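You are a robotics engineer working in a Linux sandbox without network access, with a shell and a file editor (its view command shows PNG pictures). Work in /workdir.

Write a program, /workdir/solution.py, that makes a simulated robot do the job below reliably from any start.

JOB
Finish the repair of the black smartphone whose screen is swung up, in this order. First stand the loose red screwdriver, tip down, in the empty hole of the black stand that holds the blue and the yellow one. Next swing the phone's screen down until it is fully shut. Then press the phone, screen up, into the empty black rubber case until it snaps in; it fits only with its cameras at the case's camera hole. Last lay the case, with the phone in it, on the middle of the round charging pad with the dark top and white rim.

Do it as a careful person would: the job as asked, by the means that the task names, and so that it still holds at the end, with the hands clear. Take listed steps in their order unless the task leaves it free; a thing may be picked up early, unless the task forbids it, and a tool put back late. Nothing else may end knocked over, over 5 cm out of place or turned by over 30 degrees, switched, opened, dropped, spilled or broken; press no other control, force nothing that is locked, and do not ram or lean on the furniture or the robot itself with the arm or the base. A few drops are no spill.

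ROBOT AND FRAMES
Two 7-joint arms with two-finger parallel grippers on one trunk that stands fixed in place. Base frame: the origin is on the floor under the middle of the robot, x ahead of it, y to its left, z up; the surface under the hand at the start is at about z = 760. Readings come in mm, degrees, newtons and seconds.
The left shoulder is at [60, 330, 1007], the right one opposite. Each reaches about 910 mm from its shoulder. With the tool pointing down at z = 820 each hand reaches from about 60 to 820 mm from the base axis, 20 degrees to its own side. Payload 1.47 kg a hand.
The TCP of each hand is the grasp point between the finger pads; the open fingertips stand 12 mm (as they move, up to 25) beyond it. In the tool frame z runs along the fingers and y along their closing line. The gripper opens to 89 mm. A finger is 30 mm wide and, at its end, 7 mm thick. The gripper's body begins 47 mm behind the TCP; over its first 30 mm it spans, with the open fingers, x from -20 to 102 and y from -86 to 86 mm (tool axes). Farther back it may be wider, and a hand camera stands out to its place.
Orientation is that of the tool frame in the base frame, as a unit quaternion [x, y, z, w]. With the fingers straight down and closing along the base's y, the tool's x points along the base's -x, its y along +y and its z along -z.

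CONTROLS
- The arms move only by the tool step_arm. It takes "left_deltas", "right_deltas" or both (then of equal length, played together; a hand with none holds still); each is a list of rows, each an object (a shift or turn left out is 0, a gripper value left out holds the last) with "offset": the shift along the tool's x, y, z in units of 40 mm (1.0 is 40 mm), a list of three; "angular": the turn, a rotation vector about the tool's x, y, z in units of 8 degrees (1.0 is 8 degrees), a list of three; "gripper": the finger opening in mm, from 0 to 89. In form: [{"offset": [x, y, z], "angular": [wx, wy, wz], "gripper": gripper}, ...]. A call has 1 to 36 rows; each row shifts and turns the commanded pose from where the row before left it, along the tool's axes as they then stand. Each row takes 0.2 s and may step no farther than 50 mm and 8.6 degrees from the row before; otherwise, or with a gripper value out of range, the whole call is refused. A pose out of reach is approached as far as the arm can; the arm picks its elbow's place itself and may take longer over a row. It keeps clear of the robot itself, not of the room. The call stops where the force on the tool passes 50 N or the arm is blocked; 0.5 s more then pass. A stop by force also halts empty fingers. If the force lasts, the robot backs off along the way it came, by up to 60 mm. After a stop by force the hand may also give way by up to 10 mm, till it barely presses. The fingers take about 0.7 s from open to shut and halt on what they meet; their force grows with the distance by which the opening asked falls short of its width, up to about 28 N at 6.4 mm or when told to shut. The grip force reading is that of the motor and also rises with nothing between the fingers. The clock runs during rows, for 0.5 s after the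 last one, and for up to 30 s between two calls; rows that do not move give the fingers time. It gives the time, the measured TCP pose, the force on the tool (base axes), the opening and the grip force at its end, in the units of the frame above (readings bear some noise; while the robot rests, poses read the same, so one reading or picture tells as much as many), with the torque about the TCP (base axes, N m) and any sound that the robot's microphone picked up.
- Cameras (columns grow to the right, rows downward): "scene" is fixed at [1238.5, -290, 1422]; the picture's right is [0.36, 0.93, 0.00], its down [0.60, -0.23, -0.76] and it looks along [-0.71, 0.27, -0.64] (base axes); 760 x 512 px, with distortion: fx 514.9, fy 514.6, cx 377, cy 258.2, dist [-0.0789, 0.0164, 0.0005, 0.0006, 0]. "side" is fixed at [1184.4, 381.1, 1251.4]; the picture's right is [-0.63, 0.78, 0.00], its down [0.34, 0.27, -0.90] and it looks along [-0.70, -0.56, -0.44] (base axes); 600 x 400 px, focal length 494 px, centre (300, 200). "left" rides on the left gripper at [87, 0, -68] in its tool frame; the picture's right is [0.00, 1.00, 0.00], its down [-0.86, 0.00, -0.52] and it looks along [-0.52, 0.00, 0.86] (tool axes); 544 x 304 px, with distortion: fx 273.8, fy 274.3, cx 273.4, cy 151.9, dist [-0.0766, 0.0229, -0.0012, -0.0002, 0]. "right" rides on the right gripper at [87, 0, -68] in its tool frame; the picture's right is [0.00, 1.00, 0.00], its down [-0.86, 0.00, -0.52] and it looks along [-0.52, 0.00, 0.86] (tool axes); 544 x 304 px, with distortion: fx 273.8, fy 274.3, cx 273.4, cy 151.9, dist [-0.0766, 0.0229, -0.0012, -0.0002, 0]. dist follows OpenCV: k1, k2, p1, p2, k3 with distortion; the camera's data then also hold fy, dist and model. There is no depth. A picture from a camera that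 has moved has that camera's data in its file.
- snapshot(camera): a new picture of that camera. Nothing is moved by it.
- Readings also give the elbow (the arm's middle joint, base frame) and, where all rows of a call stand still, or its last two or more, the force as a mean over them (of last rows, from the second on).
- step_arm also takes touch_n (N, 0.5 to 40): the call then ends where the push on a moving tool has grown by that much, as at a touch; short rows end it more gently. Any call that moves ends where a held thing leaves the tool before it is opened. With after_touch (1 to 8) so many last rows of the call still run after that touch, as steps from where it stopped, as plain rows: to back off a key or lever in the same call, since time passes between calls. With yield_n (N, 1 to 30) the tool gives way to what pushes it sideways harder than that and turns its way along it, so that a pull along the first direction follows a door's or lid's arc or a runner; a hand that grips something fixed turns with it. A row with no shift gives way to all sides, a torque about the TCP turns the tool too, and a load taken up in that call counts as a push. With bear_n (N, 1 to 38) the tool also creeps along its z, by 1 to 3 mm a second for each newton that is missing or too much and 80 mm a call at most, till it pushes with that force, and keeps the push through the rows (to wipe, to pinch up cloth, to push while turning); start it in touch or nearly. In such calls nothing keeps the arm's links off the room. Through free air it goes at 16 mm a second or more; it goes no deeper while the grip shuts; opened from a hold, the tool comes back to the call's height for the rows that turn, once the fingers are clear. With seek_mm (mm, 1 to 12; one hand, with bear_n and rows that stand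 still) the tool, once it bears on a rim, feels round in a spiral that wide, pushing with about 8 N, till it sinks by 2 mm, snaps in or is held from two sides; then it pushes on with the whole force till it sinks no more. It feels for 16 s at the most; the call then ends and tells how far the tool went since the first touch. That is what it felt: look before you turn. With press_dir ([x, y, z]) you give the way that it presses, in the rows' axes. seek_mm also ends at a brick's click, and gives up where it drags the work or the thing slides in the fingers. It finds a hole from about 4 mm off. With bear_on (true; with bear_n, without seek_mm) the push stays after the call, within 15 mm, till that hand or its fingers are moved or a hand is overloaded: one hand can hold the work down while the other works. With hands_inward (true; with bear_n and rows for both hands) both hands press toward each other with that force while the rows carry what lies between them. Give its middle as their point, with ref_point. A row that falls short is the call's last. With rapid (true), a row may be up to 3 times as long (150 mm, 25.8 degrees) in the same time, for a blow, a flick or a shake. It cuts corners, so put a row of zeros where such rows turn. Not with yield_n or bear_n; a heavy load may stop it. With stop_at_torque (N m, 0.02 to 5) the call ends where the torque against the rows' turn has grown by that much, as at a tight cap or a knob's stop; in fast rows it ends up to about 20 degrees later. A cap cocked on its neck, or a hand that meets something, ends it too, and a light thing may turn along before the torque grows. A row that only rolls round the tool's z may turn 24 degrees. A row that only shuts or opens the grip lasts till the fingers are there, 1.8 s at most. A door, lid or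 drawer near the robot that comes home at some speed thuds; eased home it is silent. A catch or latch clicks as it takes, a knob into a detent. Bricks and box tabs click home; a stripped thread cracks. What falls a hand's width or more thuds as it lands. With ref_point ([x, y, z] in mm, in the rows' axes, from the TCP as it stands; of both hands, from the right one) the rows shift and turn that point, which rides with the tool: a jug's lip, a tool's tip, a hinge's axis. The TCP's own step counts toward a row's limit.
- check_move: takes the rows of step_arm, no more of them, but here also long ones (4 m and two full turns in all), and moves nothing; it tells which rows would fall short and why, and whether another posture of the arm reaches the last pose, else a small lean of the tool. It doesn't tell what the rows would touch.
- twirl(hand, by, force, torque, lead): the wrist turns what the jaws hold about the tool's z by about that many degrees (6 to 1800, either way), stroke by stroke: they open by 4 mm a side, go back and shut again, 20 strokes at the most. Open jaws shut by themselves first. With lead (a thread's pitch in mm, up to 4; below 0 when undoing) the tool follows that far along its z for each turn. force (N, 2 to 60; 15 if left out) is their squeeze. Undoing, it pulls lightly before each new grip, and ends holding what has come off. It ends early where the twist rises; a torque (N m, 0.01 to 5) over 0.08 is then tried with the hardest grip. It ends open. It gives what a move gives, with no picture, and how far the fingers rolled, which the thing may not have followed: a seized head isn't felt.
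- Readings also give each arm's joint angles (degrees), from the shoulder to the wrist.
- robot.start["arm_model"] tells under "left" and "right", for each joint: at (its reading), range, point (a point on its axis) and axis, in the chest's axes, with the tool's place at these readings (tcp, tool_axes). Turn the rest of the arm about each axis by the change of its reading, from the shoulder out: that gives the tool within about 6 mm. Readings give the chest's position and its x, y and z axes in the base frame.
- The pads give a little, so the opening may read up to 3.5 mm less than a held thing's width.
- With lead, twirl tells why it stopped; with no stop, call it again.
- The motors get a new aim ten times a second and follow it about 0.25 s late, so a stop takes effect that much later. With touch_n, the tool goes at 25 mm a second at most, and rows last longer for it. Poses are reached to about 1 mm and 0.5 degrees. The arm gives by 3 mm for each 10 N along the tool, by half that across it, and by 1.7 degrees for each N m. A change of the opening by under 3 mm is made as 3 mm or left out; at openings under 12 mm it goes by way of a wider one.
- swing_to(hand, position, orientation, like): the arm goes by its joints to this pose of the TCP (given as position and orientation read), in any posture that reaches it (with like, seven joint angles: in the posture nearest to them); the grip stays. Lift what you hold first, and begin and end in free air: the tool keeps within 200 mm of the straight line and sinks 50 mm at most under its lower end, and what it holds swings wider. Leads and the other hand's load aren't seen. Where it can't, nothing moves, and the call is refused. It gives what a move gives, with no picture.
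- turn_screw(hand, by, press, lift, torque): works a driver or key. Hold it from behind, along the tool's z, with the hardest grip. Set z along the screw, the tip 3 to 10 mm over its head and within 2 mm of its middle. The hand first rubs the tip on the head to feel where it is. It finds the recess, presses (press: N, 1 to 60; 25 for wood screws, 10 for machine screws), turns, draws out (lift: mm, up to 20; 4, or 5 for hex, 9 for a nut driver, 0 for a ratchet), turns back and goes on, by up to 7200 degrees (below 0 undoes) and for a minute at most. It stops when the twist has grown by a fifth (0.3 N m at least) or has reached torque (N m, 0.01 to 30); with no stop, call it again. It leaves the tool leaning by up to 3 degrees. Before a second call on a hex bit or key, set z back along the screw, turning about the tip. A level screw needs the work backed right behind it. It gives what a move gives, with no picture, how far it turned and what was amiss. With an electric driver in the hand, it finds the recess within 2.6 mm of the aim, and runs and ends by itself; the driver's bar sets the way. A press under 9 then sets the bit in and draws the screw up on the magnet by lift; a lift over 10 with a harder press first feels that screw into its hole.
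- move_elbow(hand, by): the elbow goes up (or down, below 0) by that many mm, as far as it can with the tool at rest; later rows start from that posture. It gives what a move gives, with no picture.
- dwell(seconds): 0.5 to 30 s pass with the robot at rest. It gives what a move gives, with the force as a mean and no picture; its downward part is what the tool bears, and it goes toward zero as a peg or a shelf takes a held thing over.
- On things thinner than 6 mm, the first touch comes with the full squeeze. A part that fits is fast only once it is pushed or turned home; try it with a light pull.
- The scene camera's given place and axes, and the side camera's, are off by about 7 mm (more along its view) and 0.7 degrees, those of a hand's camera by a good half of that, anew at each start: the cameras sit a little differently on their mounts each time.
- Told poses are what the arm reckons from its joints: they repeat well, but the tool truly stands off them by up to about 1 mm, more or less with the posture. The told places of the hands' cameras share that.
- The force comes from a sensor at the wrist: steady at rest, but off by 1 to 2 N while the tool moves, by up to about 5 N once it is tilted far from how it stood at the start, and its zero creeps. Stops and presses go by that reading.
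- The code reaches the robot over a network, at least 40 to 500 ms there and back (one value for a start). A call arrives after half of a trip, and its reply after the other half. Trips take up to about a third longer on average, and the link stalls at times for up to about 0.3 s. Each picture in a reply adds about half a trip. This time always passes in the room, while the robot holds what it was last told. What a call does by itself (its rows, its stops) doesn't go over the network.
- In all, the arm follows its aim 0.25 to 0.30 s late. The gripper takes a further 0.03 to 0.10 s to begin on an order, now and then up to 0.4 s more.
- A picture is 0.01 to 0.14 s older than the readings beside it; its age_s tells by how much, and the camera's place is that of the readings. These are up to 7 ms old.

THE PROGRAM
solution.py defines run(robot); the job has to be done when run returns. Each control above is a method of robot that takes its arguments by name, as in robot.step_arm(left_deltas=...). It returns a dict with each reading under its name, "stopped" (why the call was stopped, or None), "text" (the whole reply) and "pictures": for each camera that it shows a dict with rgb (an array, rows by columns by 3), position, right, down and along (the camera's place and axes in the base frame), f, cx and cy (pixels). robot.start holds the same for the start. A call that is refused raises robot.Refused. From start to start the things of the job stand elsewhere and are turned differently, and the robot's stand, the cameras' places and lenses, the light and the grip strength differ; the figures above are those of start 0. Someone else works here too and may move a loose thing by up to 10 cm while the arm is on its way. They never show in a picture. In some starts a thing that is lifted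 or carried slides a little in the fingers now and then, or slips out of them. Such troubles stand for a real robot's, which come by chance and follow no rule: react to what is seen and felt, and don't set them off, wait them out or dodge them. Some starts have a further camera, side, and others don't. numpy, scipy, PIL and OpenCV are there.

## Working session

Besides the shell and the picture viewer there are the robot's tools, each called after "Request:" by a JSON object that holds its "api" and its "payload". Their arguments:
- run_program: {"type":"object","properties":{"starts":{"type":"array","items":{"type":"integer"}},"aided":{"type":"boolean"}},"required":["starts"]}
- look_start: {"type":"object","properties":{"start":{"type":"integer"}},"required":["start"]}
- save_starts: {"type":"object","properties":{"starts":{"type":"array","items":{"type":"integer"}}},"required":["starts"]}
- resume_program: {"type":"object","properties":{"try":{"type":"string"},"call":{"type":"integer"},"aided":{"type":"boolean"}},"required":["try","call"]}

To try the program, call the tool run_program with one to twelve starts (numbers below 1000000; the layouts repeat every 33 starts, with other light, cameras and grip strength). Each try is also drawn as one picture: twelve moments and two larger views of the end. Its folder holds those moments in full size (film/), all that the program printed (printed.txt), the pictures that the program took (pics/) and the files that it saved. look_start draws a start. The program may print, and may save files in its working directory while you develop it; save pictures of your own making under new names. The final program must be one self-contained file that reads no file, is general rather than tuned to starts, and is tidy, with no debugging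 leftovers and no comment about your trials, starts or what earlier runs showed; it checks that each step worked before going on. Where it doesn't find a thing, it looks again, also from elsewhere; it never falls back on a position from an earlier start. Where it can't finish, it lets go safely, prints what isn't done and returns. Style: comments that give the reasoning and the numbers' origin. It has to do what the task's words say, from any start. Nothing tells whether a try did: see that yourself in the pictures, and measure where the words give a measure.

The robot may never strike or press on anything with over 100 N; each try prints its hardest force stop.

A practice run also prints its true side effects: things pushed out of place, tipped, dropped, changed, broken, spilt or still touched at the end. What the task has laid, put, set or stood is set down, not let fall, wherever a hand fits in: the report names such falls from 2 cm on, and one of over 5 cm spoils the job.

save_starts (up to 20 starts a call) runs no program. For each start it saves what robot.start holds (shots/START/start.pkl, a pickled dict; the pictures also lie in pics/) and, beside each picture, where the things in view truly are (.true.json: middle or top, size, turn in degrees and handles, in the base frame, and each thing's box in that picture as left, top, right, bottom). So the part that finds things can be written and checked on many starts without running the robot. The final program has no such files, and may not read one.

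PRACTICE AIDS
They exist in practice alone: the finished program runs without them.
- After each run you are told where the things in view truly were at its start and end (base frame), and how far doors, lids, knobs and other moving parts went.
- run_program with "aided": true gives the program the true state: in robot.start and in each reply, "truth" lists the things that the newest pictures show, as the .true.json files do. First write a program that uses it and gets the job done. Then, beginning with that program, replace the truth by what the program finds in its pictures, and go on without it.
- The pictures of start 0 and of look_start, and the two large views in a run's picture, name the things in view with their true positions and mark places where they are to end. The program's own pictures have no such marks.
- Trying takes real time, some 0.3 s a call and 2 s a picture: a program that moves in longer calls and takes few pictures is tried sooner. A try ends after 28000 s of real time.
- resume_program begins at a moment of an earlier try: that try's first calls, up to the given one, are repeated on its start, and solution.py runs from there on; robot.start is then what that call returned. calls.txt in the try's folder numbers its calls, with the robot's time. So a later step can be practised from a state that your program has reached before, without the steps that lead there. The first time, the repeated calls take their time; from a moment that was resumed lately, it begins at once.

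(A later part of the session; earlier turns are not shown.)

View /workdir/v/a.png

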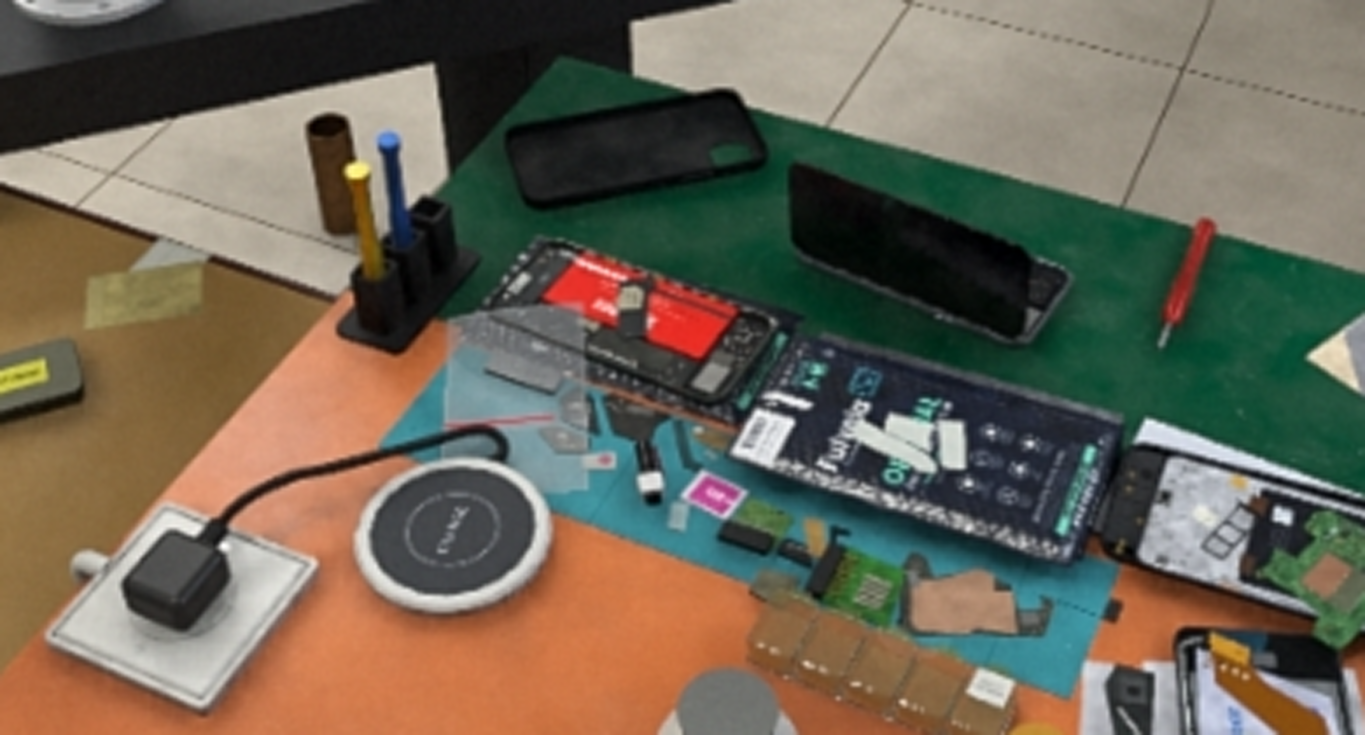

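View /workdir/v/b.png

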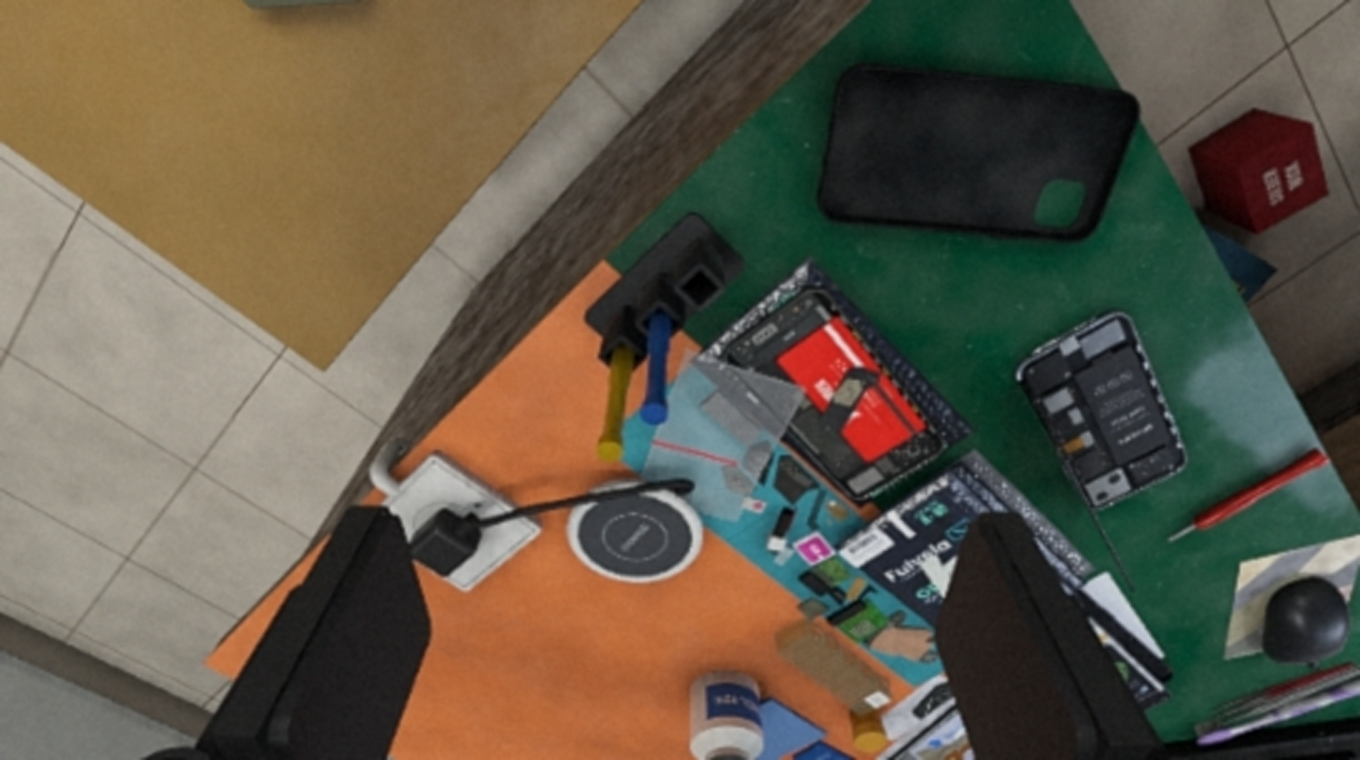

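View /workdir/v/c.png

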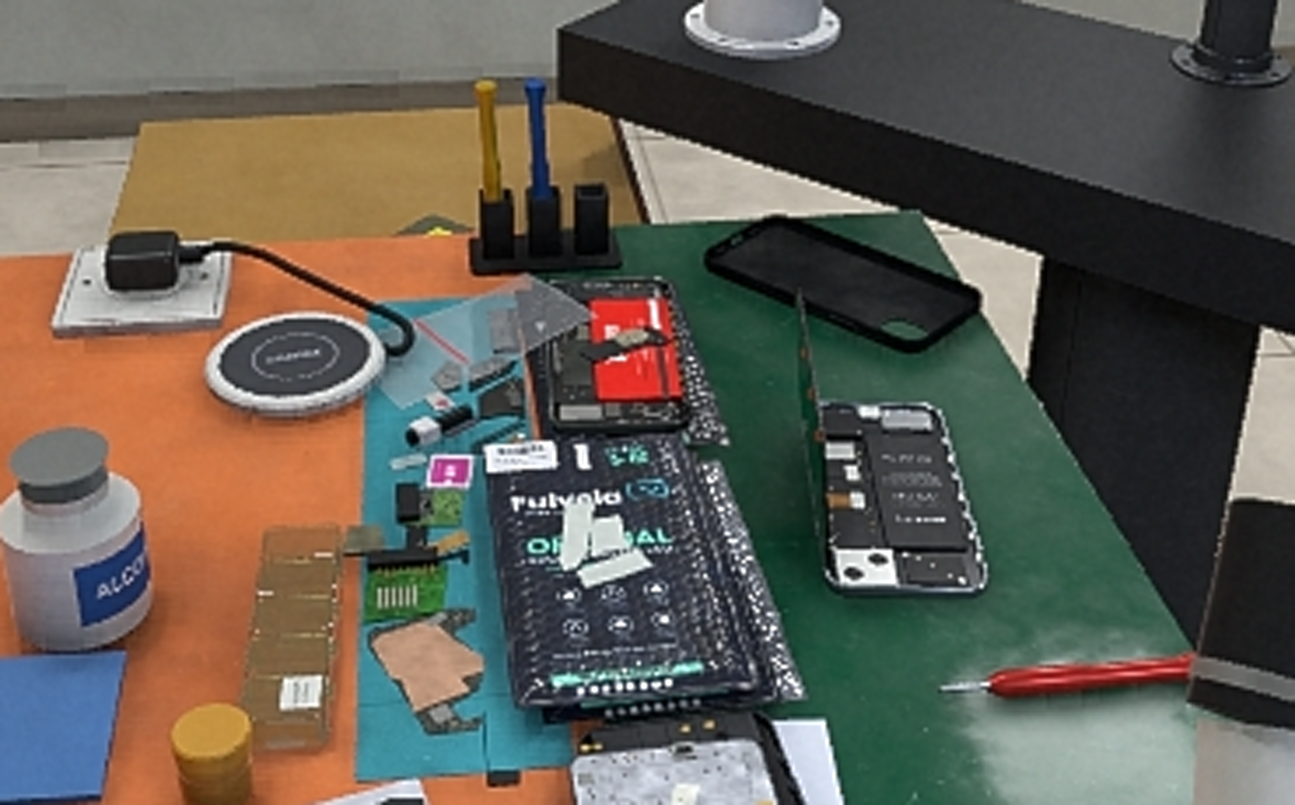

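```bash
cd /workdir; cat > sheet.py <<'E'
import sys,cv2,numpy as np
def sheet(files,out,cols,w,labels=None):
    ims=[]
    for i,f in enumerate(files):
        im=cv2.imread(f) if isinstance(f,str) else f
        if im is None: im=np.zeros((100,150,3),np.uint8)
        im=cv2.resize(im,(w,int(im.shape[0]*w/im.shape[1])),interpolation=cv2.INTER_AREA if w<im.shape[1] else cv2.INTER_CUBIC)
        if labels: cv2.putText(im,str(labels[i]),(3,16),0,0.55,(0,255,255),2)
        ims.append(im)
    h=max(i.shape[0] for i in ims)
    rows=(len(ims)+cols-1)//cols
    S=np.zeros((rows*h,cols*w,3),np.uint8)
    for i,im in enumerate(ims): S[i//cols*h:i//cols*h+im.shape[0],i%cols*w:(i%cols+1)*w]=im
    cv2.imwrite(out,S)
if __name__=='__main__':
    out,cols,w=sys.argv[1],int(sys.argv[2]),int(sys.argv[3])
    fs=sys.argv[4:]
    sheet(fs,out,cols,w,[f.split('/')[-1][:-4] for f in fs])
E
python3 - <<'E'
from sheet import sheet
ss=[1,3,6,10,15,17,18,23,28]
sheet([f'shots/{s}/pics/000_scene.png' for s in ss],'v/a.png',3,640,ss)
import pickle
for s in range(40):
    d=pickle.load(open(f'shots/{s}/start.pkl','rb'))
    p=d['pictures']
    print(s,list(p),p['scene']['position'],p['scene']['along'],p['scene']['f'],p['scene']['rgb'].shape,p['left']['f'],p['left']['rgb'].shape,d['left_position'],d['right_position'],d['chest position'])
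E
```

```text
0 ['scene', 'right', 'left', 'side'] [1238.5 -290.  1422. ] [-0.7143  0.272  -0.6448] 514.9 (512, 760, 3) 273.8 (304, 544, 3) [422.5, 188.7, 1085.0] [424.1, -185.5, 1044.6] [-0.0, -0.1, 1007.0]
1 ['scene', 'right', 'left', 'side'] [1022.8   45.1 1629.7] [-0.5519 -0.2152 -0.8057] 494.6 (512, 760, 3) 273.8 (304, 544, 3) [367.0, 137.3, 1082.0] [366.8, -137.4, 1080.1] [-0.0, -0.1, 1006.8]
2 ['scene', 'right', 'left', 'side'] [1565.1  154.8 1512.9] [-0.8365 -0.2294 -0.4976] 637.7 (512, 760, 3) 273.8 (304, 544, 3) [471.8, 249.3, 976.5] [424.5, -185.1, 1027.0] [-0.1, -0.0, 1007.1]
3 ['scene', 'right', 'left', 'side'] [1045.2  561.9 1559.9] [-0.5732 -0.2472 -0.7813] 446.2 (512, 760, 3) 273.8 (304, 544, 3) [388.0, 527.5, 1077.8] [462.7, 15.7, 1035.8] [0.0, 0.1, 1007.0]
4 ['scene', 'right', 'left', 'side'] [1161.9  226.8 1405.9] [-0.7263 -0.3881 -0.5674] 596.5 (512, 760, 3) 273.8 (304, 544, 3) [411.9, 210.9, 1025.0] [576.9, -292.2, 988.2] [0.1, 0.0, 1006.9]
5 ['scene', 'right', 'left', 'side'] [ 939.6  405.  1434.5] [-0.5025 -0.5609 -0.6579] 551.1 (512, 760, 3) 273.8 (304, 544, 3) [436.9, 152.7, 987.8] [432.0, -165.1, 1044.9] [-0.1, 0.0, 1006.9]
6 ['scene', 'right', 'left', 'side'] [1421.1  323.9 1712.1] [-0.6873 -0.3473 -0.638 ] 637.7 (512, 760, 3) 273.8 (304, 544, 3) [412.3, 210.5, 1035.8] [530.0, -221.5, 994.6] [-0.0, 0.0, 1007.0]
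7 ['scene', 'right', 'left', 'side'] [  363.5 -1199.9  1525.1] [ 0.1361  0.864  -0.4847] 637.7 (512, 760, 3) 273.8 (304, 544, 3) [442.8, 135.1, 1063.0] [428.6, -174.6, 1004.4] [-0.1, -0.2, 1007.0]
8 ['scene', 'right', 'left', 'side'] [ 901.5  405.8 1559.8] [-0.3744 -0.5201 -0.7677] 532.4 (512, 760, 3) 273.8 (304, 544, 3) [423.0, 188.3, 1085.2] [366.7, -136.1, 1078.1] [-0.1, 0.1, 1007.0]
9 ['scene', 'right', 'left', 'side'] [1185.2    2.5 1467.1] [-0.7715 -0.1127 -0.6261] 576.5 (512, 760, 3) 273.8 (304, 544, 3) [423.0, 188.1, 1043.4] [445.5, -126.0, 1049.5] [0.2, 0.1, 1006.9]
10 ['scene', 'right', 'left', 'side'] [ 815.8 -743.  1489.7] [-0.2488  0.7021 -0.6673] 546.4 (512, 760, 3) 273.8 (304, 544, 3) [423.6, 185.9, 1024.4] [372.6, -121.1, 1084.2] [0.0, -0.1, 1007.0]
11 ['scene', 'right', 'left', 'side'] [ 906.7  545.5 1396.5] [-0.4151 -0.6603 -0.6259] 552.5 (512, 760, 3) 273.8 (304, 544, 3) [425.0, 184.0, 1062.2] [445.6, -124.5, 975.8] [-0.1, -0.0, 1007.1]
12 ['scene', 'right', 'left', 'side'] [1159.5  -66.9 1512.4] [-0.7349 -0.0349 -0.6772] 575.4 (512, 760, 3) 273.8 (304, 544, 3) [429.2, 173.4, 1060.6] [425.8, -182.5, 1021.4] [-0.1, -0.2, 1007.2]
13 ['scene', 'right', 'left', 'side'] [1171.5   42.9 1336.2] [-0.8415 -0.0311 -0.5394] 637.7 (512, 760, 3) 273.8 (304, 544, 3) [439.2, 246.1, 1082.5] [434.7, -160.4, 1016.6] [0.0, 0.1, 1007.2]
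14 ['scene', 'right', 'left', 'side'] [ 901.1  431.6 1550.8] [-0.3616 -0.5439 -0.7572] 537.7 (512, 760, 3) 273.8 (304, 544, 3) [412.6, 209.4, 1045.0] [439.6, -145.0, 1014.5] [0.1, 0.1, 1007.0]
15 ['scene', 'right', 'left', 'side'] [1100.1 -471.7 1845.1] [-0.4827  0.4889 -0.7266] 637.7 (512, 760, 3) 273.8 (304, 544, 3) [410.8, 389.6, 1051.9] [462.5, 21.0, 1044.5] [0.1, -0.0, 1007.1]
16 ['scene', 'right', 'left', 'side'] [ 375.6 -689.3 1530.8] [ 0.1715  0.7086 -0.6845] 553.9 (512, 760, 3) 273.8 (304, 544, 3) [421.5, 190.3, 1082.6] [439.3, -145.0, 1062.6] [-0.0, 0.0, 1007.1]
17 ['scene', 'right', 'left', 'side'] [ 734.4  889.4 1726. ] [-0.339  -0.5035 -0.7947] 534.1 (512, 760, 3) 273.8 (304, 544, 3) [68.7, 730.1, 1002.0] [390.3, 35.6, 1051.8] [0.2, -0.1, 1007.1]
18 ['scene', 'right', 'left', 'side'] [ 716.2  931.3 1688.5] [-0.366  -0.4932 -0.7892] 519.9 (512, 760, 3) 273.8 (304, 544, 3) [67.7, 730.6, 1085.5] [459.5, 55.8, 1000.1] [0.0, 0.0, 1007.1]
19 ['scene', 'right', 'left', 'side'] [1185.    65.5 1434.7] [-0.7515 -0.2452 -0.6124] 599.0 (512, 760, 3) 273.8 (304, 544, 3) [419.2, 196.5, 1054.2] [365.0, -140.3, 1081.8] [0.1, 0.1, 1006.8]
20 ['scene', 'right', 'left', 'side'] [1245.4   61.  1320.8] [-0.8452 -0.1787 -0.5037] 630.1 (512, 760, 3) 273.8 (304, 544, 3) [585.0, 201.7, 985.0] [373.7, -116.8, 1073.9] [0.0, 0.2, 1006.9]
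21 ['scene', 'right', 'left', 'side'] [1234.2   12.6 1487.1] [-0.7759 -0.1842 -0.6033] 589.9 (512, 760, 3) 273.8 (304, 544, 3) [412.2, 210.5, 1085.1] [502.6, -166.8, 979.5] [-0.1, 0.1, 1006.9]
22 ['scene', 'right', 'left', 'side'] [1021.8   48.8 1637.2] [-0.5853 -0.1802 -0.7905] 586.3 (512, 760, 3) 273.8 (304, 544, 3) [438.7, 251.5, 1052.2] [441.5, -139.6, 992.2] [-0.1, 0.1, 1006.9]
23 ['scene', 'right', 'left', 'side'] [ 894.1  333.6 1614.3] [-0.3685 -0.4495 -0.8137] 527.4 (512, 760, 3) 273.8 (304, 544, 3) [478.4, 198.8, 978.7] [551.1, -203.9, 982.4] [0.0, 0.0, 1007.0]
24 ['scene', 'right', 'left', 'side'] [1007.9  407.  1528.2] [-0.4621 -0.5322 -0.7094] 548.7 (512, 760, 3) 273.8 (304, 544, 3) [433.9, 161.9, 1065.7] [442.8, -136.1, 1007.3] [-0.1, -0.0, 1007.1]
25 ['scene', 'right', 'left', 'side'] [1125.7  275.8 1463.6] [-0.6262 -0.4418 -0.6424] 534.5 (512, 760, 3) 273.8 (304, 544, 3) [397.4, 237.5, 1054.2] [422.8, -188.4, 1058.1] [0.0, 0.1, 1007.0]
26 ['scene', 'right', 'left', 'side'] [ 786.6  383.9 1654.3] [-0.2445 -0.4599 -0.8536] 530.3 (512, 760, 3) 273.8 (304, 544, 3) [406.2, 222.3, 1028.6] [446.1, -123.1, 1012.9] [-0.0, 0.0, 1007.0]
27 ['scene', 'right', 'left', 'side'] [1216.9  138.2 1393.3] [-0.7838 -0.2714 -0.5586] 584.3 (512, 760, 3) 273.8 (304, 544, 3) [416.4, 202.0, 1085.3] [441.2, -139.7, 998.2] [-0.0, 0.1, 1007.0]
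28 ['scene', 'right', 'left', 'side'] [ -93.9  790.1 1392.3] [ 0.5663 -0.5377 -0.6247] 521.0 (512, 760, 3) 273.8 (304, 544, 3) [405.5, 453.9, 1071.2] [462.3, 12.5, 1074.4] [-0.0, -0.1, 1007.0]
29 ['scene', 'right', 'left', 'side'] [1240.9 -158.5 1412.3] [-0.7397  0.1917 -0.6451] 502.2 (512, 760, 3) 273.8 (304, 544, 3) [425.0, 183.4, 1063.1] [436.3, -154.2, 1054.6] [0.2, -0.0, 1007.0]
30 ['scene', 'right', 'left', 'side'] [1014.9  377.9 1354.8] [-0.6184 -0.5395 -0.5714] 582.4 (512, 760, 3) 273.8 (304, 544, 3) [414.7, 204.9, 1068.1] [546.8, -265.7, 1004.8] [-0.0, 0.1, 1006.9]
31 ['scene', 'right', 'left', 'side'] [ 352.2 -795.7 1450.7] [ 0.2048  0.7844 -0.5854] 554.7 (512, 760, 3) 273.8 (304, 544, 3) [468.8, 254.9, 988.7] [437.6, -149.1, 1004.3] [-0.1, 0.2, 1007.0]
32 ['scene', 'right', 'left', 'side'] [1256.4 -303.8 1391.8] [-0.7585  0.2608 -0.5972] 556.4 (512, 760, 3) 273.8 (304, 544, 3) [414.2, 206.1, 1040.2] [441.4, -136.6, 1064.7] [0.0, -0.0, 1007.0]
33 ['scene', 'right', 'left', 'side'] [1060.8  704.2 1476.4] [-0.5851 -0.5928 -0.5534] 467.3 (512, 760, 3) 273.8 (304, 544, 3) [348.2, 608.0, 1020.4] [367.5, -135.3, 1079.6] [-0.0, -0.1, 1007.1]
34 ['scene', 'right', 'left', 'side'] [  548.5 -1075.1  1788.8] [-0.03    0.7434 -0.6681] 637.7 (512, 760, 3) 273.8 (304, 544, 3) [434.8, 157.2, 1033.8] [435.8, -156.5, 1066.8] [-0.2, 0.1, 1007.2]
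35 ['scene', 'right', 'left', 'side'] [ 987.8  299.2 1524.6] [-0.4899 -0.4541 -0.7442] 533.9 (512, 760, 3) 273.8 (304, 544, 3) [409.4, 216.3, 1030.2] [563.3, -252.4, 979.3] [0.1, 0.0, 1007.0]
36 ['scene', 'right', 'left', 'side'] [ 660.9 1025.6 1373.4] [-0.1587 -0.8263 -0.5404] 541.0 (512, 760, 3) 273.8 (304, 544, 3) [364.1, 464.7, 1084.4] [461.5, 38.1, 1023.0] [0.0, 0.1, 1007.2]
37 ['scene', 'right', 'left', 'side'] [1175.9 -117.8 1499.1] [-0.761   0.0016 -0.6488] 617.9 (512, 760, 3) 273.8 (304, 544, 3) [433.7, 160.3, 1043.9] [579.4, -284.7, 988.0] [-0.1, 0.1, 1007.0]
38 ['scene', 'right', 'left', 'side'] [1090.  -295.7 1520.3] [-0.6527  0.2105 -0.7278] 516.1 (512, 760, 3) 273.8 (304, 544, 3) [468.6, 256.1, 985.6] [429.2, -172.7, 1053.9] [0.0, 0.0, 1007.2]
39 ['scene', 'right', 'left', 'side'] [1159.4  201.  1511.6] [-0.6576 -0.3454 -0.6695] 612.8 (512, 760, 3) 273.8 (304, 544, 3) [437.4, 151.2, 1017.6] [363.7, -145.6, 1081.6] [-0.1, -0.2, 1006.9]
```

View /workdir/v/a.png

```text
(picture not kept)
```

```bash
cd /workdir; mkdir -p dev; cat > dev/lib0.py <<'E'
import numpy as np, cv2, time
from scipy.spatial.transform import Rotation as Rot
np.set_printoptions(precision=2, suppress=True, linewidth=160)
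def unit(v):
    v=np.asarray(v,float); return v/np.linalg.norm(v)
def rot(axis,deg): return Rot.from_rotvec(unit(axis)*np.radians(deg)).as_matrix()
def down(yaw,pitch=0.0):
    # yaw 0: tool x = -X.  pitch>0: tool z leans toward tool +x
    return rot([0,0,1],yaw)@np.diag([-1.,1,-1])@rot([0,1,0],pitch)
class B:
    def __init__(s,robot):
        s.r=robot; s.last=dict(robot.start); s.truth={}; s.take(robot.start)
    def take(s,rep):
        s.last.update(rep); s.rep=rep
        tr=rep.get('truth')
        if tr:
            if isinstance(tr,dict): tr=tr.get('things',tr)
            for t in tr: s.truth[t['name']]=t
        return rep
    def pose(s,h): return np.array(s.last[h+'_position'],float),Rot.from_quat(s.last[h+'_orientation']).as_matrix()
    def rows(s,p0,R0,p1,R1,step=45,turn=8,grip=None):
        rv=Rot.from_matrix(R0.T@R1).as_rotvec()
        n=max(1,int(np.ceil(max(np.linalg.norm(p1-p0)/step,np.degrees(np.linalg.norm(rv))/turn))))
        out=[];R=R0
        for i in range(n):
            row={'offset':(R.T@(p1-p0)/n/40).tolist(),'angular':(np.degrees(rv)/n/8).tolist()}
            if grip is not None: row['gripper']=grip
            out.append(row); R=R@Rot.from_rotvec(rv/n).as_matrix()
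        return out
    def go(s,h,p,R=None,step=45,turn=8,grip=None,**kw):
        p0,R0=s.pose(h); R=R0 if R is None else R; p=np.array(p,float)
        rows=s.rows(p0,R0,p,R,step,turn,grip)
        for i in range(0,len(rows),36):
            rep=s.take(s.r.step_arm(**{h+'_deltas':rows[i:i+36]},**kw))
            if rep['stopped']: break
        p1,R1=s.pose(h)
        print(f"t{rep['t']:.1f} go {h} {p} err {p1-p} {np.degrees(Rot.from_matrix(R.T@R1).magnitude()):.2f} F {rep[h+'_force']} w {rep[h+'_grip_width']} q {rep[h+'_joint angles']} stop {rep['stopped']} pics {list(rep.get('pictures',{}))}")
        return rep
    def grip(s,h,w,n=1):
        rep=s.take(s.r.step_arm(**{h+'_deltas':[{'gripper':w}]*n}))
        print(f"t{rep['t']:.1f} grip {h} {w} -> {rep[h+'_grip_width']} {rep[h+'_grasp_force']} F {rep[h+'_force']}")
        return rep
    def snap(s,c): return s.take(s.r.snapshot(camera=c))
    def look(s,h,pt,yaw,dist,tilt=0):
        # camera axis through pt; tilt 0: camera straight down; 31: tool straight down
        R=down(yaw,31.2-tilt)
        al=R@unit([-0.518,0,0.855])
        p=np.array(pt,float)-al*dist-R@np.array([87,0,-68.])
        return s.go(h,p,R)
E
cat > dev/e1.py <<'E'
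def run(robot):
    b=B(robot)
    print(type(robot.start['truth']), list(b.truth))
    print([a for a in dir(robot) if not a.startswith('_')])
    rep=b.go('right',[380,-420,1050]); print(rep['text']); print(list(rep))
    print(robot.check_move(left_deltas=[{'offset':[-20,0,0]}]))
    b.look('left',[643,205,766],0,220)
    b.look('left',[580,80,766],36.5-90,220,0)
    b.look('left',[580,80,780],36.5-90,240,31)
    b.look('left',[418,-40,765],0,220,0)
    b.look('left',[418,-40,765],0,180,0)
    b.go('left',[400,250,1050],down(0))
    b.look('right',[485,-188,800],0,220,0)
    b.look('right',[676,-218,770],0,260,31)
    b.go('right',[450,-100,950],down(90,60))
    b.go('left',[450,60,880],down(90),grip=89)
    b.snap('right')
    b.grip('left',12)
    b.snap('right')
    b.snap('scene');b.snap('side')
E
cat dev/lib0.py dev/e1.py > solution.py
```

```text
(no output)
```

Request:
{"api": "run_program", "payload": {"starts": [0], "aided": true}}

```text
start 0: the program ran to its end; ended at 31 s after 17 calls; force stops 0; side effects: none; picture: runs/003_start0/film.png
truly, at the start (base frame, mm): red precision screwdriver middle [643.0, 205.0, 766.0], turned -135.0 degrees; front driver stand hole top [475.0, -178.0, 764.0], turned -135.0 degrees; phone screen middle [600.0, 52.0, 804.0], turned to 95.0 degrees (shut 0.0, open 115.0); black phone case middle [418.0, -40.0, 765.0], turned -94.0 degrees; charging pad top [676.0, -218.0, 770.0], turned 144.0 degrees; blue precision screwdriver middle [498.0, -198.0, 819.0], turned -135.0 degrees; yellow precision screwdriver middle [518.0, -218.0, 819.0], turned -135.0 degrees; black driver stand middle [495.0, -198.0, 781.0], turned -135.0 degrees; black speaker module middle [560.0, -87.0, 772.0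], turned 163.0 degrees; grey loudspeaker middle [579.0, -155.0, 763.0], turned -135.0 degrees; red phone battery middle [557.0, -84.0, 768.0], turned -139.0 degrees; opened phone middle [564.0, -92.0, 767.0], turned -139.0 degrees; flat screen pouch middle [564.0, -91.0, 762.0], turned -134.0 degrees; clear zip bag middle [598.0, -166.0, 765.0], its own corners [[550.0, -114.0, 775.0], [528.0, -184.0, 767.0], [647.0, -219.0, 761.0], [668.0, -148.0, 762.0]], 100% lying open; wireless charging pad cord middle [632.0, -247.0, 782.0]; black sub board middle [614.0, -133.0, 762.0], turned -135.0 degrees
truly, at the end (base frame, mm): red precision screwdriver middle [643.0, 205.0, 766.0], turned -135.0 degrees; front driver stand hole top [475.0, -178.0, 764.0], turned -135.0 degrees; phone screen middle [600.0, 52.0, 804.0], turned to 95.0 degrees (shut 0.0, open 115.0); black phone case middle [418.0, -40.0, 765.0], turned -94.0 degrees; charging pad top [676.0, -218.0, 770.0], turned 144.0 degrees; blue precision screwdriver middle [498.0, -198.0, 819.0], turned -135.0 degrees; yellow precision screwdriver middle [518.0, -218.0, 819.0], turned -135.0 degrees; black phone battery middle [570.0, 87.0, 763.0], turned -143.0 degrees; black driver stand middle [495.0, -198.0, 781.0], turned -135.0 degrees; battery connector middle [578.0, 59.0, 764.0], turned to 0.0 degrees (shut 0.0, open 45.0); black smartphone middle [577.0, 82.0, 763.0], turned -143.0 degrees; black speaker module middle [560.0, -87.0, 772.0], turned 163.0 degrees; red phone battery middle [557.0, -84.0, 768.0], turned -139.0 degrees; opened phone middle [564.0, -92.0, 767.0], turned -139.0 degrees; screen connector middle [595.0, 72.0, 764.0], turned to 0.0 degrees (shut 0.0, open 45.0); flat screen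 pouch middle [564.0, -91.0, 762.0], turned -134.0 degrees
truly, parts that move: phone screen turns from 0 (shut) to 115 (open) degrees: 95 at the start, 95 to 95 on the way, 95 at the end; battery connector turns from 0 (shut) to 45 (open) degrees: 0 at the start, 0 to 0 on the way, 0 at the end; screen connector turns from 0 (shut) to 45 (open) degrees: 0 at the start, 0 to 0 on the way, 0 at the end
ector', 'centre': [595.0, 72.0, 764.0], 'handles': [[591.0, 77.0, 764.0]], 'moves': 'turns', 'axis': [0.8, 0.6, 0.0], 'pivot': [602.0, 64.0, 764.0], 'now': 0.0, 'shut_open': [0.0, 45.0]}, {'name': 'wireless charging pad plug', 'centre': [672.0, -346.0, 772.0], 'size': [36.0, 40.0, 43.0], 'yaw': -135.0, 'tilt': 0, 'foot_top_z': [750.0, 793.0]}, {'name': 'wireless charging pad cord', 'centre': [632.0, -247.0, 782.0], 'corners': [[651.0, -325.0, 783.0], [636.0, -183.0, 766.0], [625.0, -182.0, 772.0], [651.0, -325.0, 783.0]], 'top_z': 791.0}, {'name': 'olive tin lid', 'centre': [330.0, -436.0, 622.0], 'size': [82.0, 54.0, 2.0], 'yaw': -88.0, 'tilt': 0, 'foot_top_z': [621.0, 623.0]}, {'name': 'grey loudspeaker', 'centre': [579.0, -155.0, 763.0], 'size': [43.0, 16.0, 4.0], 'yaw': -135.0, 'tilt': 0, 'foot_top_z': [761.0, 765.0]}], 'pictures': {}}
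t5.4 go left [682.15 205.   882.77] err [-44.85  -1.6   34.53] 5.55 F [-0.1, -0.6, 0.1] w 88.8 q [12.6, 67.1, -13.9, 19.7, 16.8, 119.2, -170.7] stop None pics []
t6.5 go left [603.29  48.53 882.77] err [ 29.31 144.07  31.63] 50.05 F [0.1, -0.2, 0.3] w 88.8 q [13.5, 63.9, -7.2, 25.7, 9.7, 116.5, -172.5] stop None pics []
t8.9 go left [558.06 109.65 917.4 ] err [-0.36  0.55  0.3 ] 0.32 F [0.1, -0.4, 0.0] w 88.8 q [-37.6, 54.3, 85.9, 100.1, -55.1, 80.9, -175.4] stop None pics []
t11.2 go left [457.15 -40.   881.77] err [ 0.95  0.3  -1.27] 0.49 F [0.1, -0.1, -0.1] w 88.8 q [-3.1, 62.2, 68.6, 72.4, -29.6, 96.2, -119.4] stop None pics []
t12.2 go left [457.16 -40.   841.77] err [-0.76 -1.    0.03] 0.35 F [0.2, -0.2, -0.1] w 88.8 q [-3.8, 64.6, 67.0, 75.6, -31.2, 91.5, -120.2] stop None pics []
t15.5 go left [ 400.  250. 1050.] err [ 1.2  0.2 -0.2] 0.47 F [0.0, -0.1, -0.2] w 88.8 q [-87.2, 54.3, 129.0, 124.3, -39.7, 95.4, -127.7] stop None pics []
t19.2 go right [ 524.15 -188.    916.77] err [-0.45 -1.5   0.43] 0.23 F [0.2, 0.4, -0.6] w 88.8 q [147.0, -63.8, -97.5, 78.8, -40.6, 110.7, -132.6] stop None pics []
t20.9 go right [ 628.82 -218.    924.54] err [-0.42  0.2  -0.24] 0.24 F [0.3, 0.1, 0.3] w 88.8 q [137.0, -60.2, -93.7, 89.4, -59.8, 87.0, -135.4] stop None pics []
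t24.2 go right [ 450. -100.  950.] err [ 43.1 -29.9  -6.6] 25.56 F [0.9, -1.3, 1.0] w 88.8 q [175.2, -71.9, -86.9, 76.2, -78.9, 144.2, -175.4] stop None pics []
t28.1 go left [450.  60. 880.] err [-4.2 13.1 11.8] 6.33 F [-0.2, -0.2, 0.0] w 88.8 q [-36.8, 13.9, 73.1, 124.4, -16.6, 52.9, -50.3] stop None pics []
t29.9 grip left 12 -> 11.6 0.0 F [-0.2, -0.3, 0.0]
```

```bash
cd /workdir; ls runs runs/003_start0 runs/003_start0/pics; cut -c1-1500 runs/003_start0/printed.txt | head -60; cat runs/003_start0/calls.txt
```

```text
runs:
003_start0

runs/003_start0:
calls.txt
film
film.png
pics
printed.txt
solution.py

runs/003_start0/pics:
000_left.json
000_left.png
000_right.json
000_right.png
000_scene.json
000_scene.png
000_side.json
000_side.png
017_right.json
017_right.png
019_right.json
019_right.png
020_scene.json
020_scene.png
021_side.json
021_side.png
<class 'list'> ['red precision screwdriver', 'front driver stand hole', 'phone screen', 'black phone case', 'charging pad', 'blue precision screwdriver', 'yellow precision screwdriver', 'black driver stand', 'black speaker module', 'grey loudspeaker', 'red phone battery', 'opened phone', 'flat screen pouch', 'clear zip bag', 'wireless charging pad cord', 'black sub board']
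['Refused', 'start']
t2.6 go right [ 380. -420. 1050.] err [0.2 0.8 0.6] 0.00 F [0.1, -0.1, -0.1] w 88.8 q [49.0, -46.3, -44.4, 127.9, -30.2, 89.1, -164.4] stop None pics []
t: 2.6
left_position: [422.5, 188.6, 1085.0]
left_orientation: [0.0, 1.0, 0.0, 0.0]
left_force: [0.0, -0.4, -0.2]
left_ft_torque: [0.06, 0.01, 0.0]
left_grip_width: 88.8
left_grasp_force: 0.1
left_joint angles: [82.8, -28.7, -47.2, 114.3, -20.7, 86.4, -139.3]
left_elbow: [84.0, 444.0, 1281.0]
right_position: [380.2, -419.2, 1050.6]
right_orientation: [0.001, 1.0, 0.001, -0.001]
right_force: [0.1, -0.1, -0.1]
right_ft_torque: [0.01, 0.01, 0.0]
right_grip_width: 88.8
right_grasp_force: 0.1
right_joint angles: [49.0, -46.3, -44.4, 127.9, -30.2, 89.1, -164.4]
right_elbow: [-33.8, -494.0, 1236.9]
right joints allow a turn about the tool's z of: [360.0, -60.0]
chest position: [-0.0, -0.1, 1007.0]
chest axes: [[1.0, 0.0, 0.0], [0.0, 1.0, 0.0], [0.0, 0.0, 1.0]]
['stopped', 'text', 't', 'left_position', 'left_orientation', 'left_force', 'left_ft_torque', 'left_grip_width', 'left_grasp_force', 'left_joint angles', 'left_elbow', 'right_position', 'right_orientation', 'right_force', 'right_ft_torque', 'right_grip_width', 'right_grasp_force', 'right_joint angles', 'right_elbow', "right joints allow a turn about the tool's z of", 'chest position', 'chest axes', 'truth', 'pictures']
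{'stopped': None, 'text': 'left hand would fall short: row 1 (row 1: the arm is stretched; short by 541.0 mm and 0.0 degrees; no clear posture reaches the last pose from here)', 'left hand would fall short': 'row 1 (row 1: the arm is stretched; short by 541.0 mm and 0.0 degrees; no clear posture reaches the last pose from here)', 'truth': [{'name': 'red precision screwdriver', 'centre': [643.0, 205.0, 766.0], 'size': [12.0, 12.0, 110.0], 'yaw': -135.0, 'tilt': 90, 'foot_top_z': [759.0, 772.0]}, {'name': 'front driver stand hole', 'top': [475.0, -178.0, 764.0], 'size': [14.0, 14.0], 'yaw': -135.0}, {'name': 'phone screen', 'centre': [600.0, 52.0, 804.0], 'handles': [[631.0, 71.0, 839.0]], 'moves': 'turns', 'axis': [0.8, 0.6, 0.0], 'pivot': [599.0, 54.0, 768.0], 'now': 95.0, 'shut_open': [0.0, 115.0]}, {'name': 'black phone case', 'centre': [418.0, -40.0, 765.0], 'size': [152.0, 78.0, 10.0], 'yaw': -94.0, 'tilt': 0, 'foot_top_z': [760.0, 770.0]}, {'name': 'charging pad', 'top': [676.0, -218.0, 770.0], 'size': [90.0, 90.0], 'yaw': 144.0}, {'name': 'yellow precision screwdriver', 'centre': [518.0, -218.0, 819.0], 'size': [12.0, 12.0, 110.0], 'yaw': -135.0, 'tilt': 3, 'foot_top_z': [764.0, 874.0]}, {'name': 'blue precision screwdriver', 'centre': [498.0, -198.0, 819.0], 'size': [12.0, 12.0, 110.0], 'yaw': -135.0, 'tilt': 3, 'foot_top_z': [764.0, 874.0]}, {'name': 'black phone battery', 'centre': [570.0, 87.0, 763.0], 'size': [92.0, 46.0, 4.0], 'yaw': -143.0, 'tilt': 0, 'foot_top_z
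t5.4 go left [682.15 205.   882.77] err [-44.85  -1.6   34.53] 5.55 F [-0.1, -0.6, 0.1] w 88.8 q [12.6, 67.1, -13.9, 19.7, 16.8, 119.2, -170.7] stop None pics []
t6.5 go left [603.29  48.53 882.77] err [ 29.31 144.07  31.63] 50.05 F [0.1, -0.2, 0.3] w 88.8 q [13.5, 63.9, -7.2, 25.7, 9.7, 116.5, -172.5] stop None pics []
t8.9 go left [558.06 109.65 917.4 ] err [-0.36  0.55  0.3 ] 0.32 F [0.1, -0.4, 0.0] w 88.8 q [-37.6, 54.3, 85.9, 100.1, -55.1, 80.9, -175.4] stop None pics []
t11.2 go left [457.15 -40.   881.77] err [ 0.95  0.3  -1.27] 0.49 F [0.1, -0.1, -0.1] w 88.8 q [-3.1, 62.2, 68.6, 72.4, -29.6, 96.2, -119.4] stop None pics []
t12.2 go left [457.16 -40.   841.77] err [-0.76 -1.    0.03] 0.35 F [0.2, -0.2, -0.1] w 88.8 q [-3.8, 64.6, 67.0, 75.6, -31.2, 91.5, -120.2] stop None pics []
t15.5 go left [ 400.  250. 1050.] err [ 1.2  0.2 -0.2] 0.47 F [0.0, -0.1, -0.2] w 88.8 q [-87.2, 54.3, 129.0, 124.3, -39.7, 95.4, -127.7] stop None pics []
t19.2 go right [ 524.15 -188.    916.77] err [-0.45 -1.5   0.43] 0.23 F [0.2, 0.4, -0.6] w 88.8 q [147.0, -63.8, -97.5, 78.8, -40.6, 110.7, -132.6] stop None pics []
t20.9 go right [ 628.82 -218.    924.54] err [-0.42  0.2  -0.24] 0.24 F [0.3, 0.1, 0.3] w 88.8 q [137.0, -60.2, -93.7, 89.4, -59.8, 87.0, -135.4] stop None pics []
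t24.2 go right [ 450. -100.  950.] err [ 43.1 -29.9  -6.6] 25.56 F [0.9, -1.3, 1.0] w 88.8 q [175.2, -71.9, -86.9, 76.2, -78.9, 144.2, -175.4] stop None pics []
t28.1 go left [450.  60. 880.] err [-4.2 13.1 11.8] 6.33 F [-0.2, -0.2, 0.0] w 88.8 q [-36.8, 13.9, 73.1, 124.4, -16.6, 52.9, -50.3] stop None pics []
t29.9 grip left 12 -> 11.6 0.0 F [-0.2, -0.3, 0.0]
1 2.6 s step_arm
2 2.8 s check_move
3 5.4 s step_arm
4 6.5 s step_arm
5 8.9 s step_arm
6 11.2 s step_arm
7 12.2 s step_arm
8 15.5 s step_arm
9 19.2 s step_arm
10 20.9 s step_arm
11 24.2 s step_arm
12 28.1 s step_arm
13 28.3 s snapshot
14 29.9 s step_arm
15 30.2 s snapshot
16 30.5 s snapshot
17 30.7 s snapshot
```

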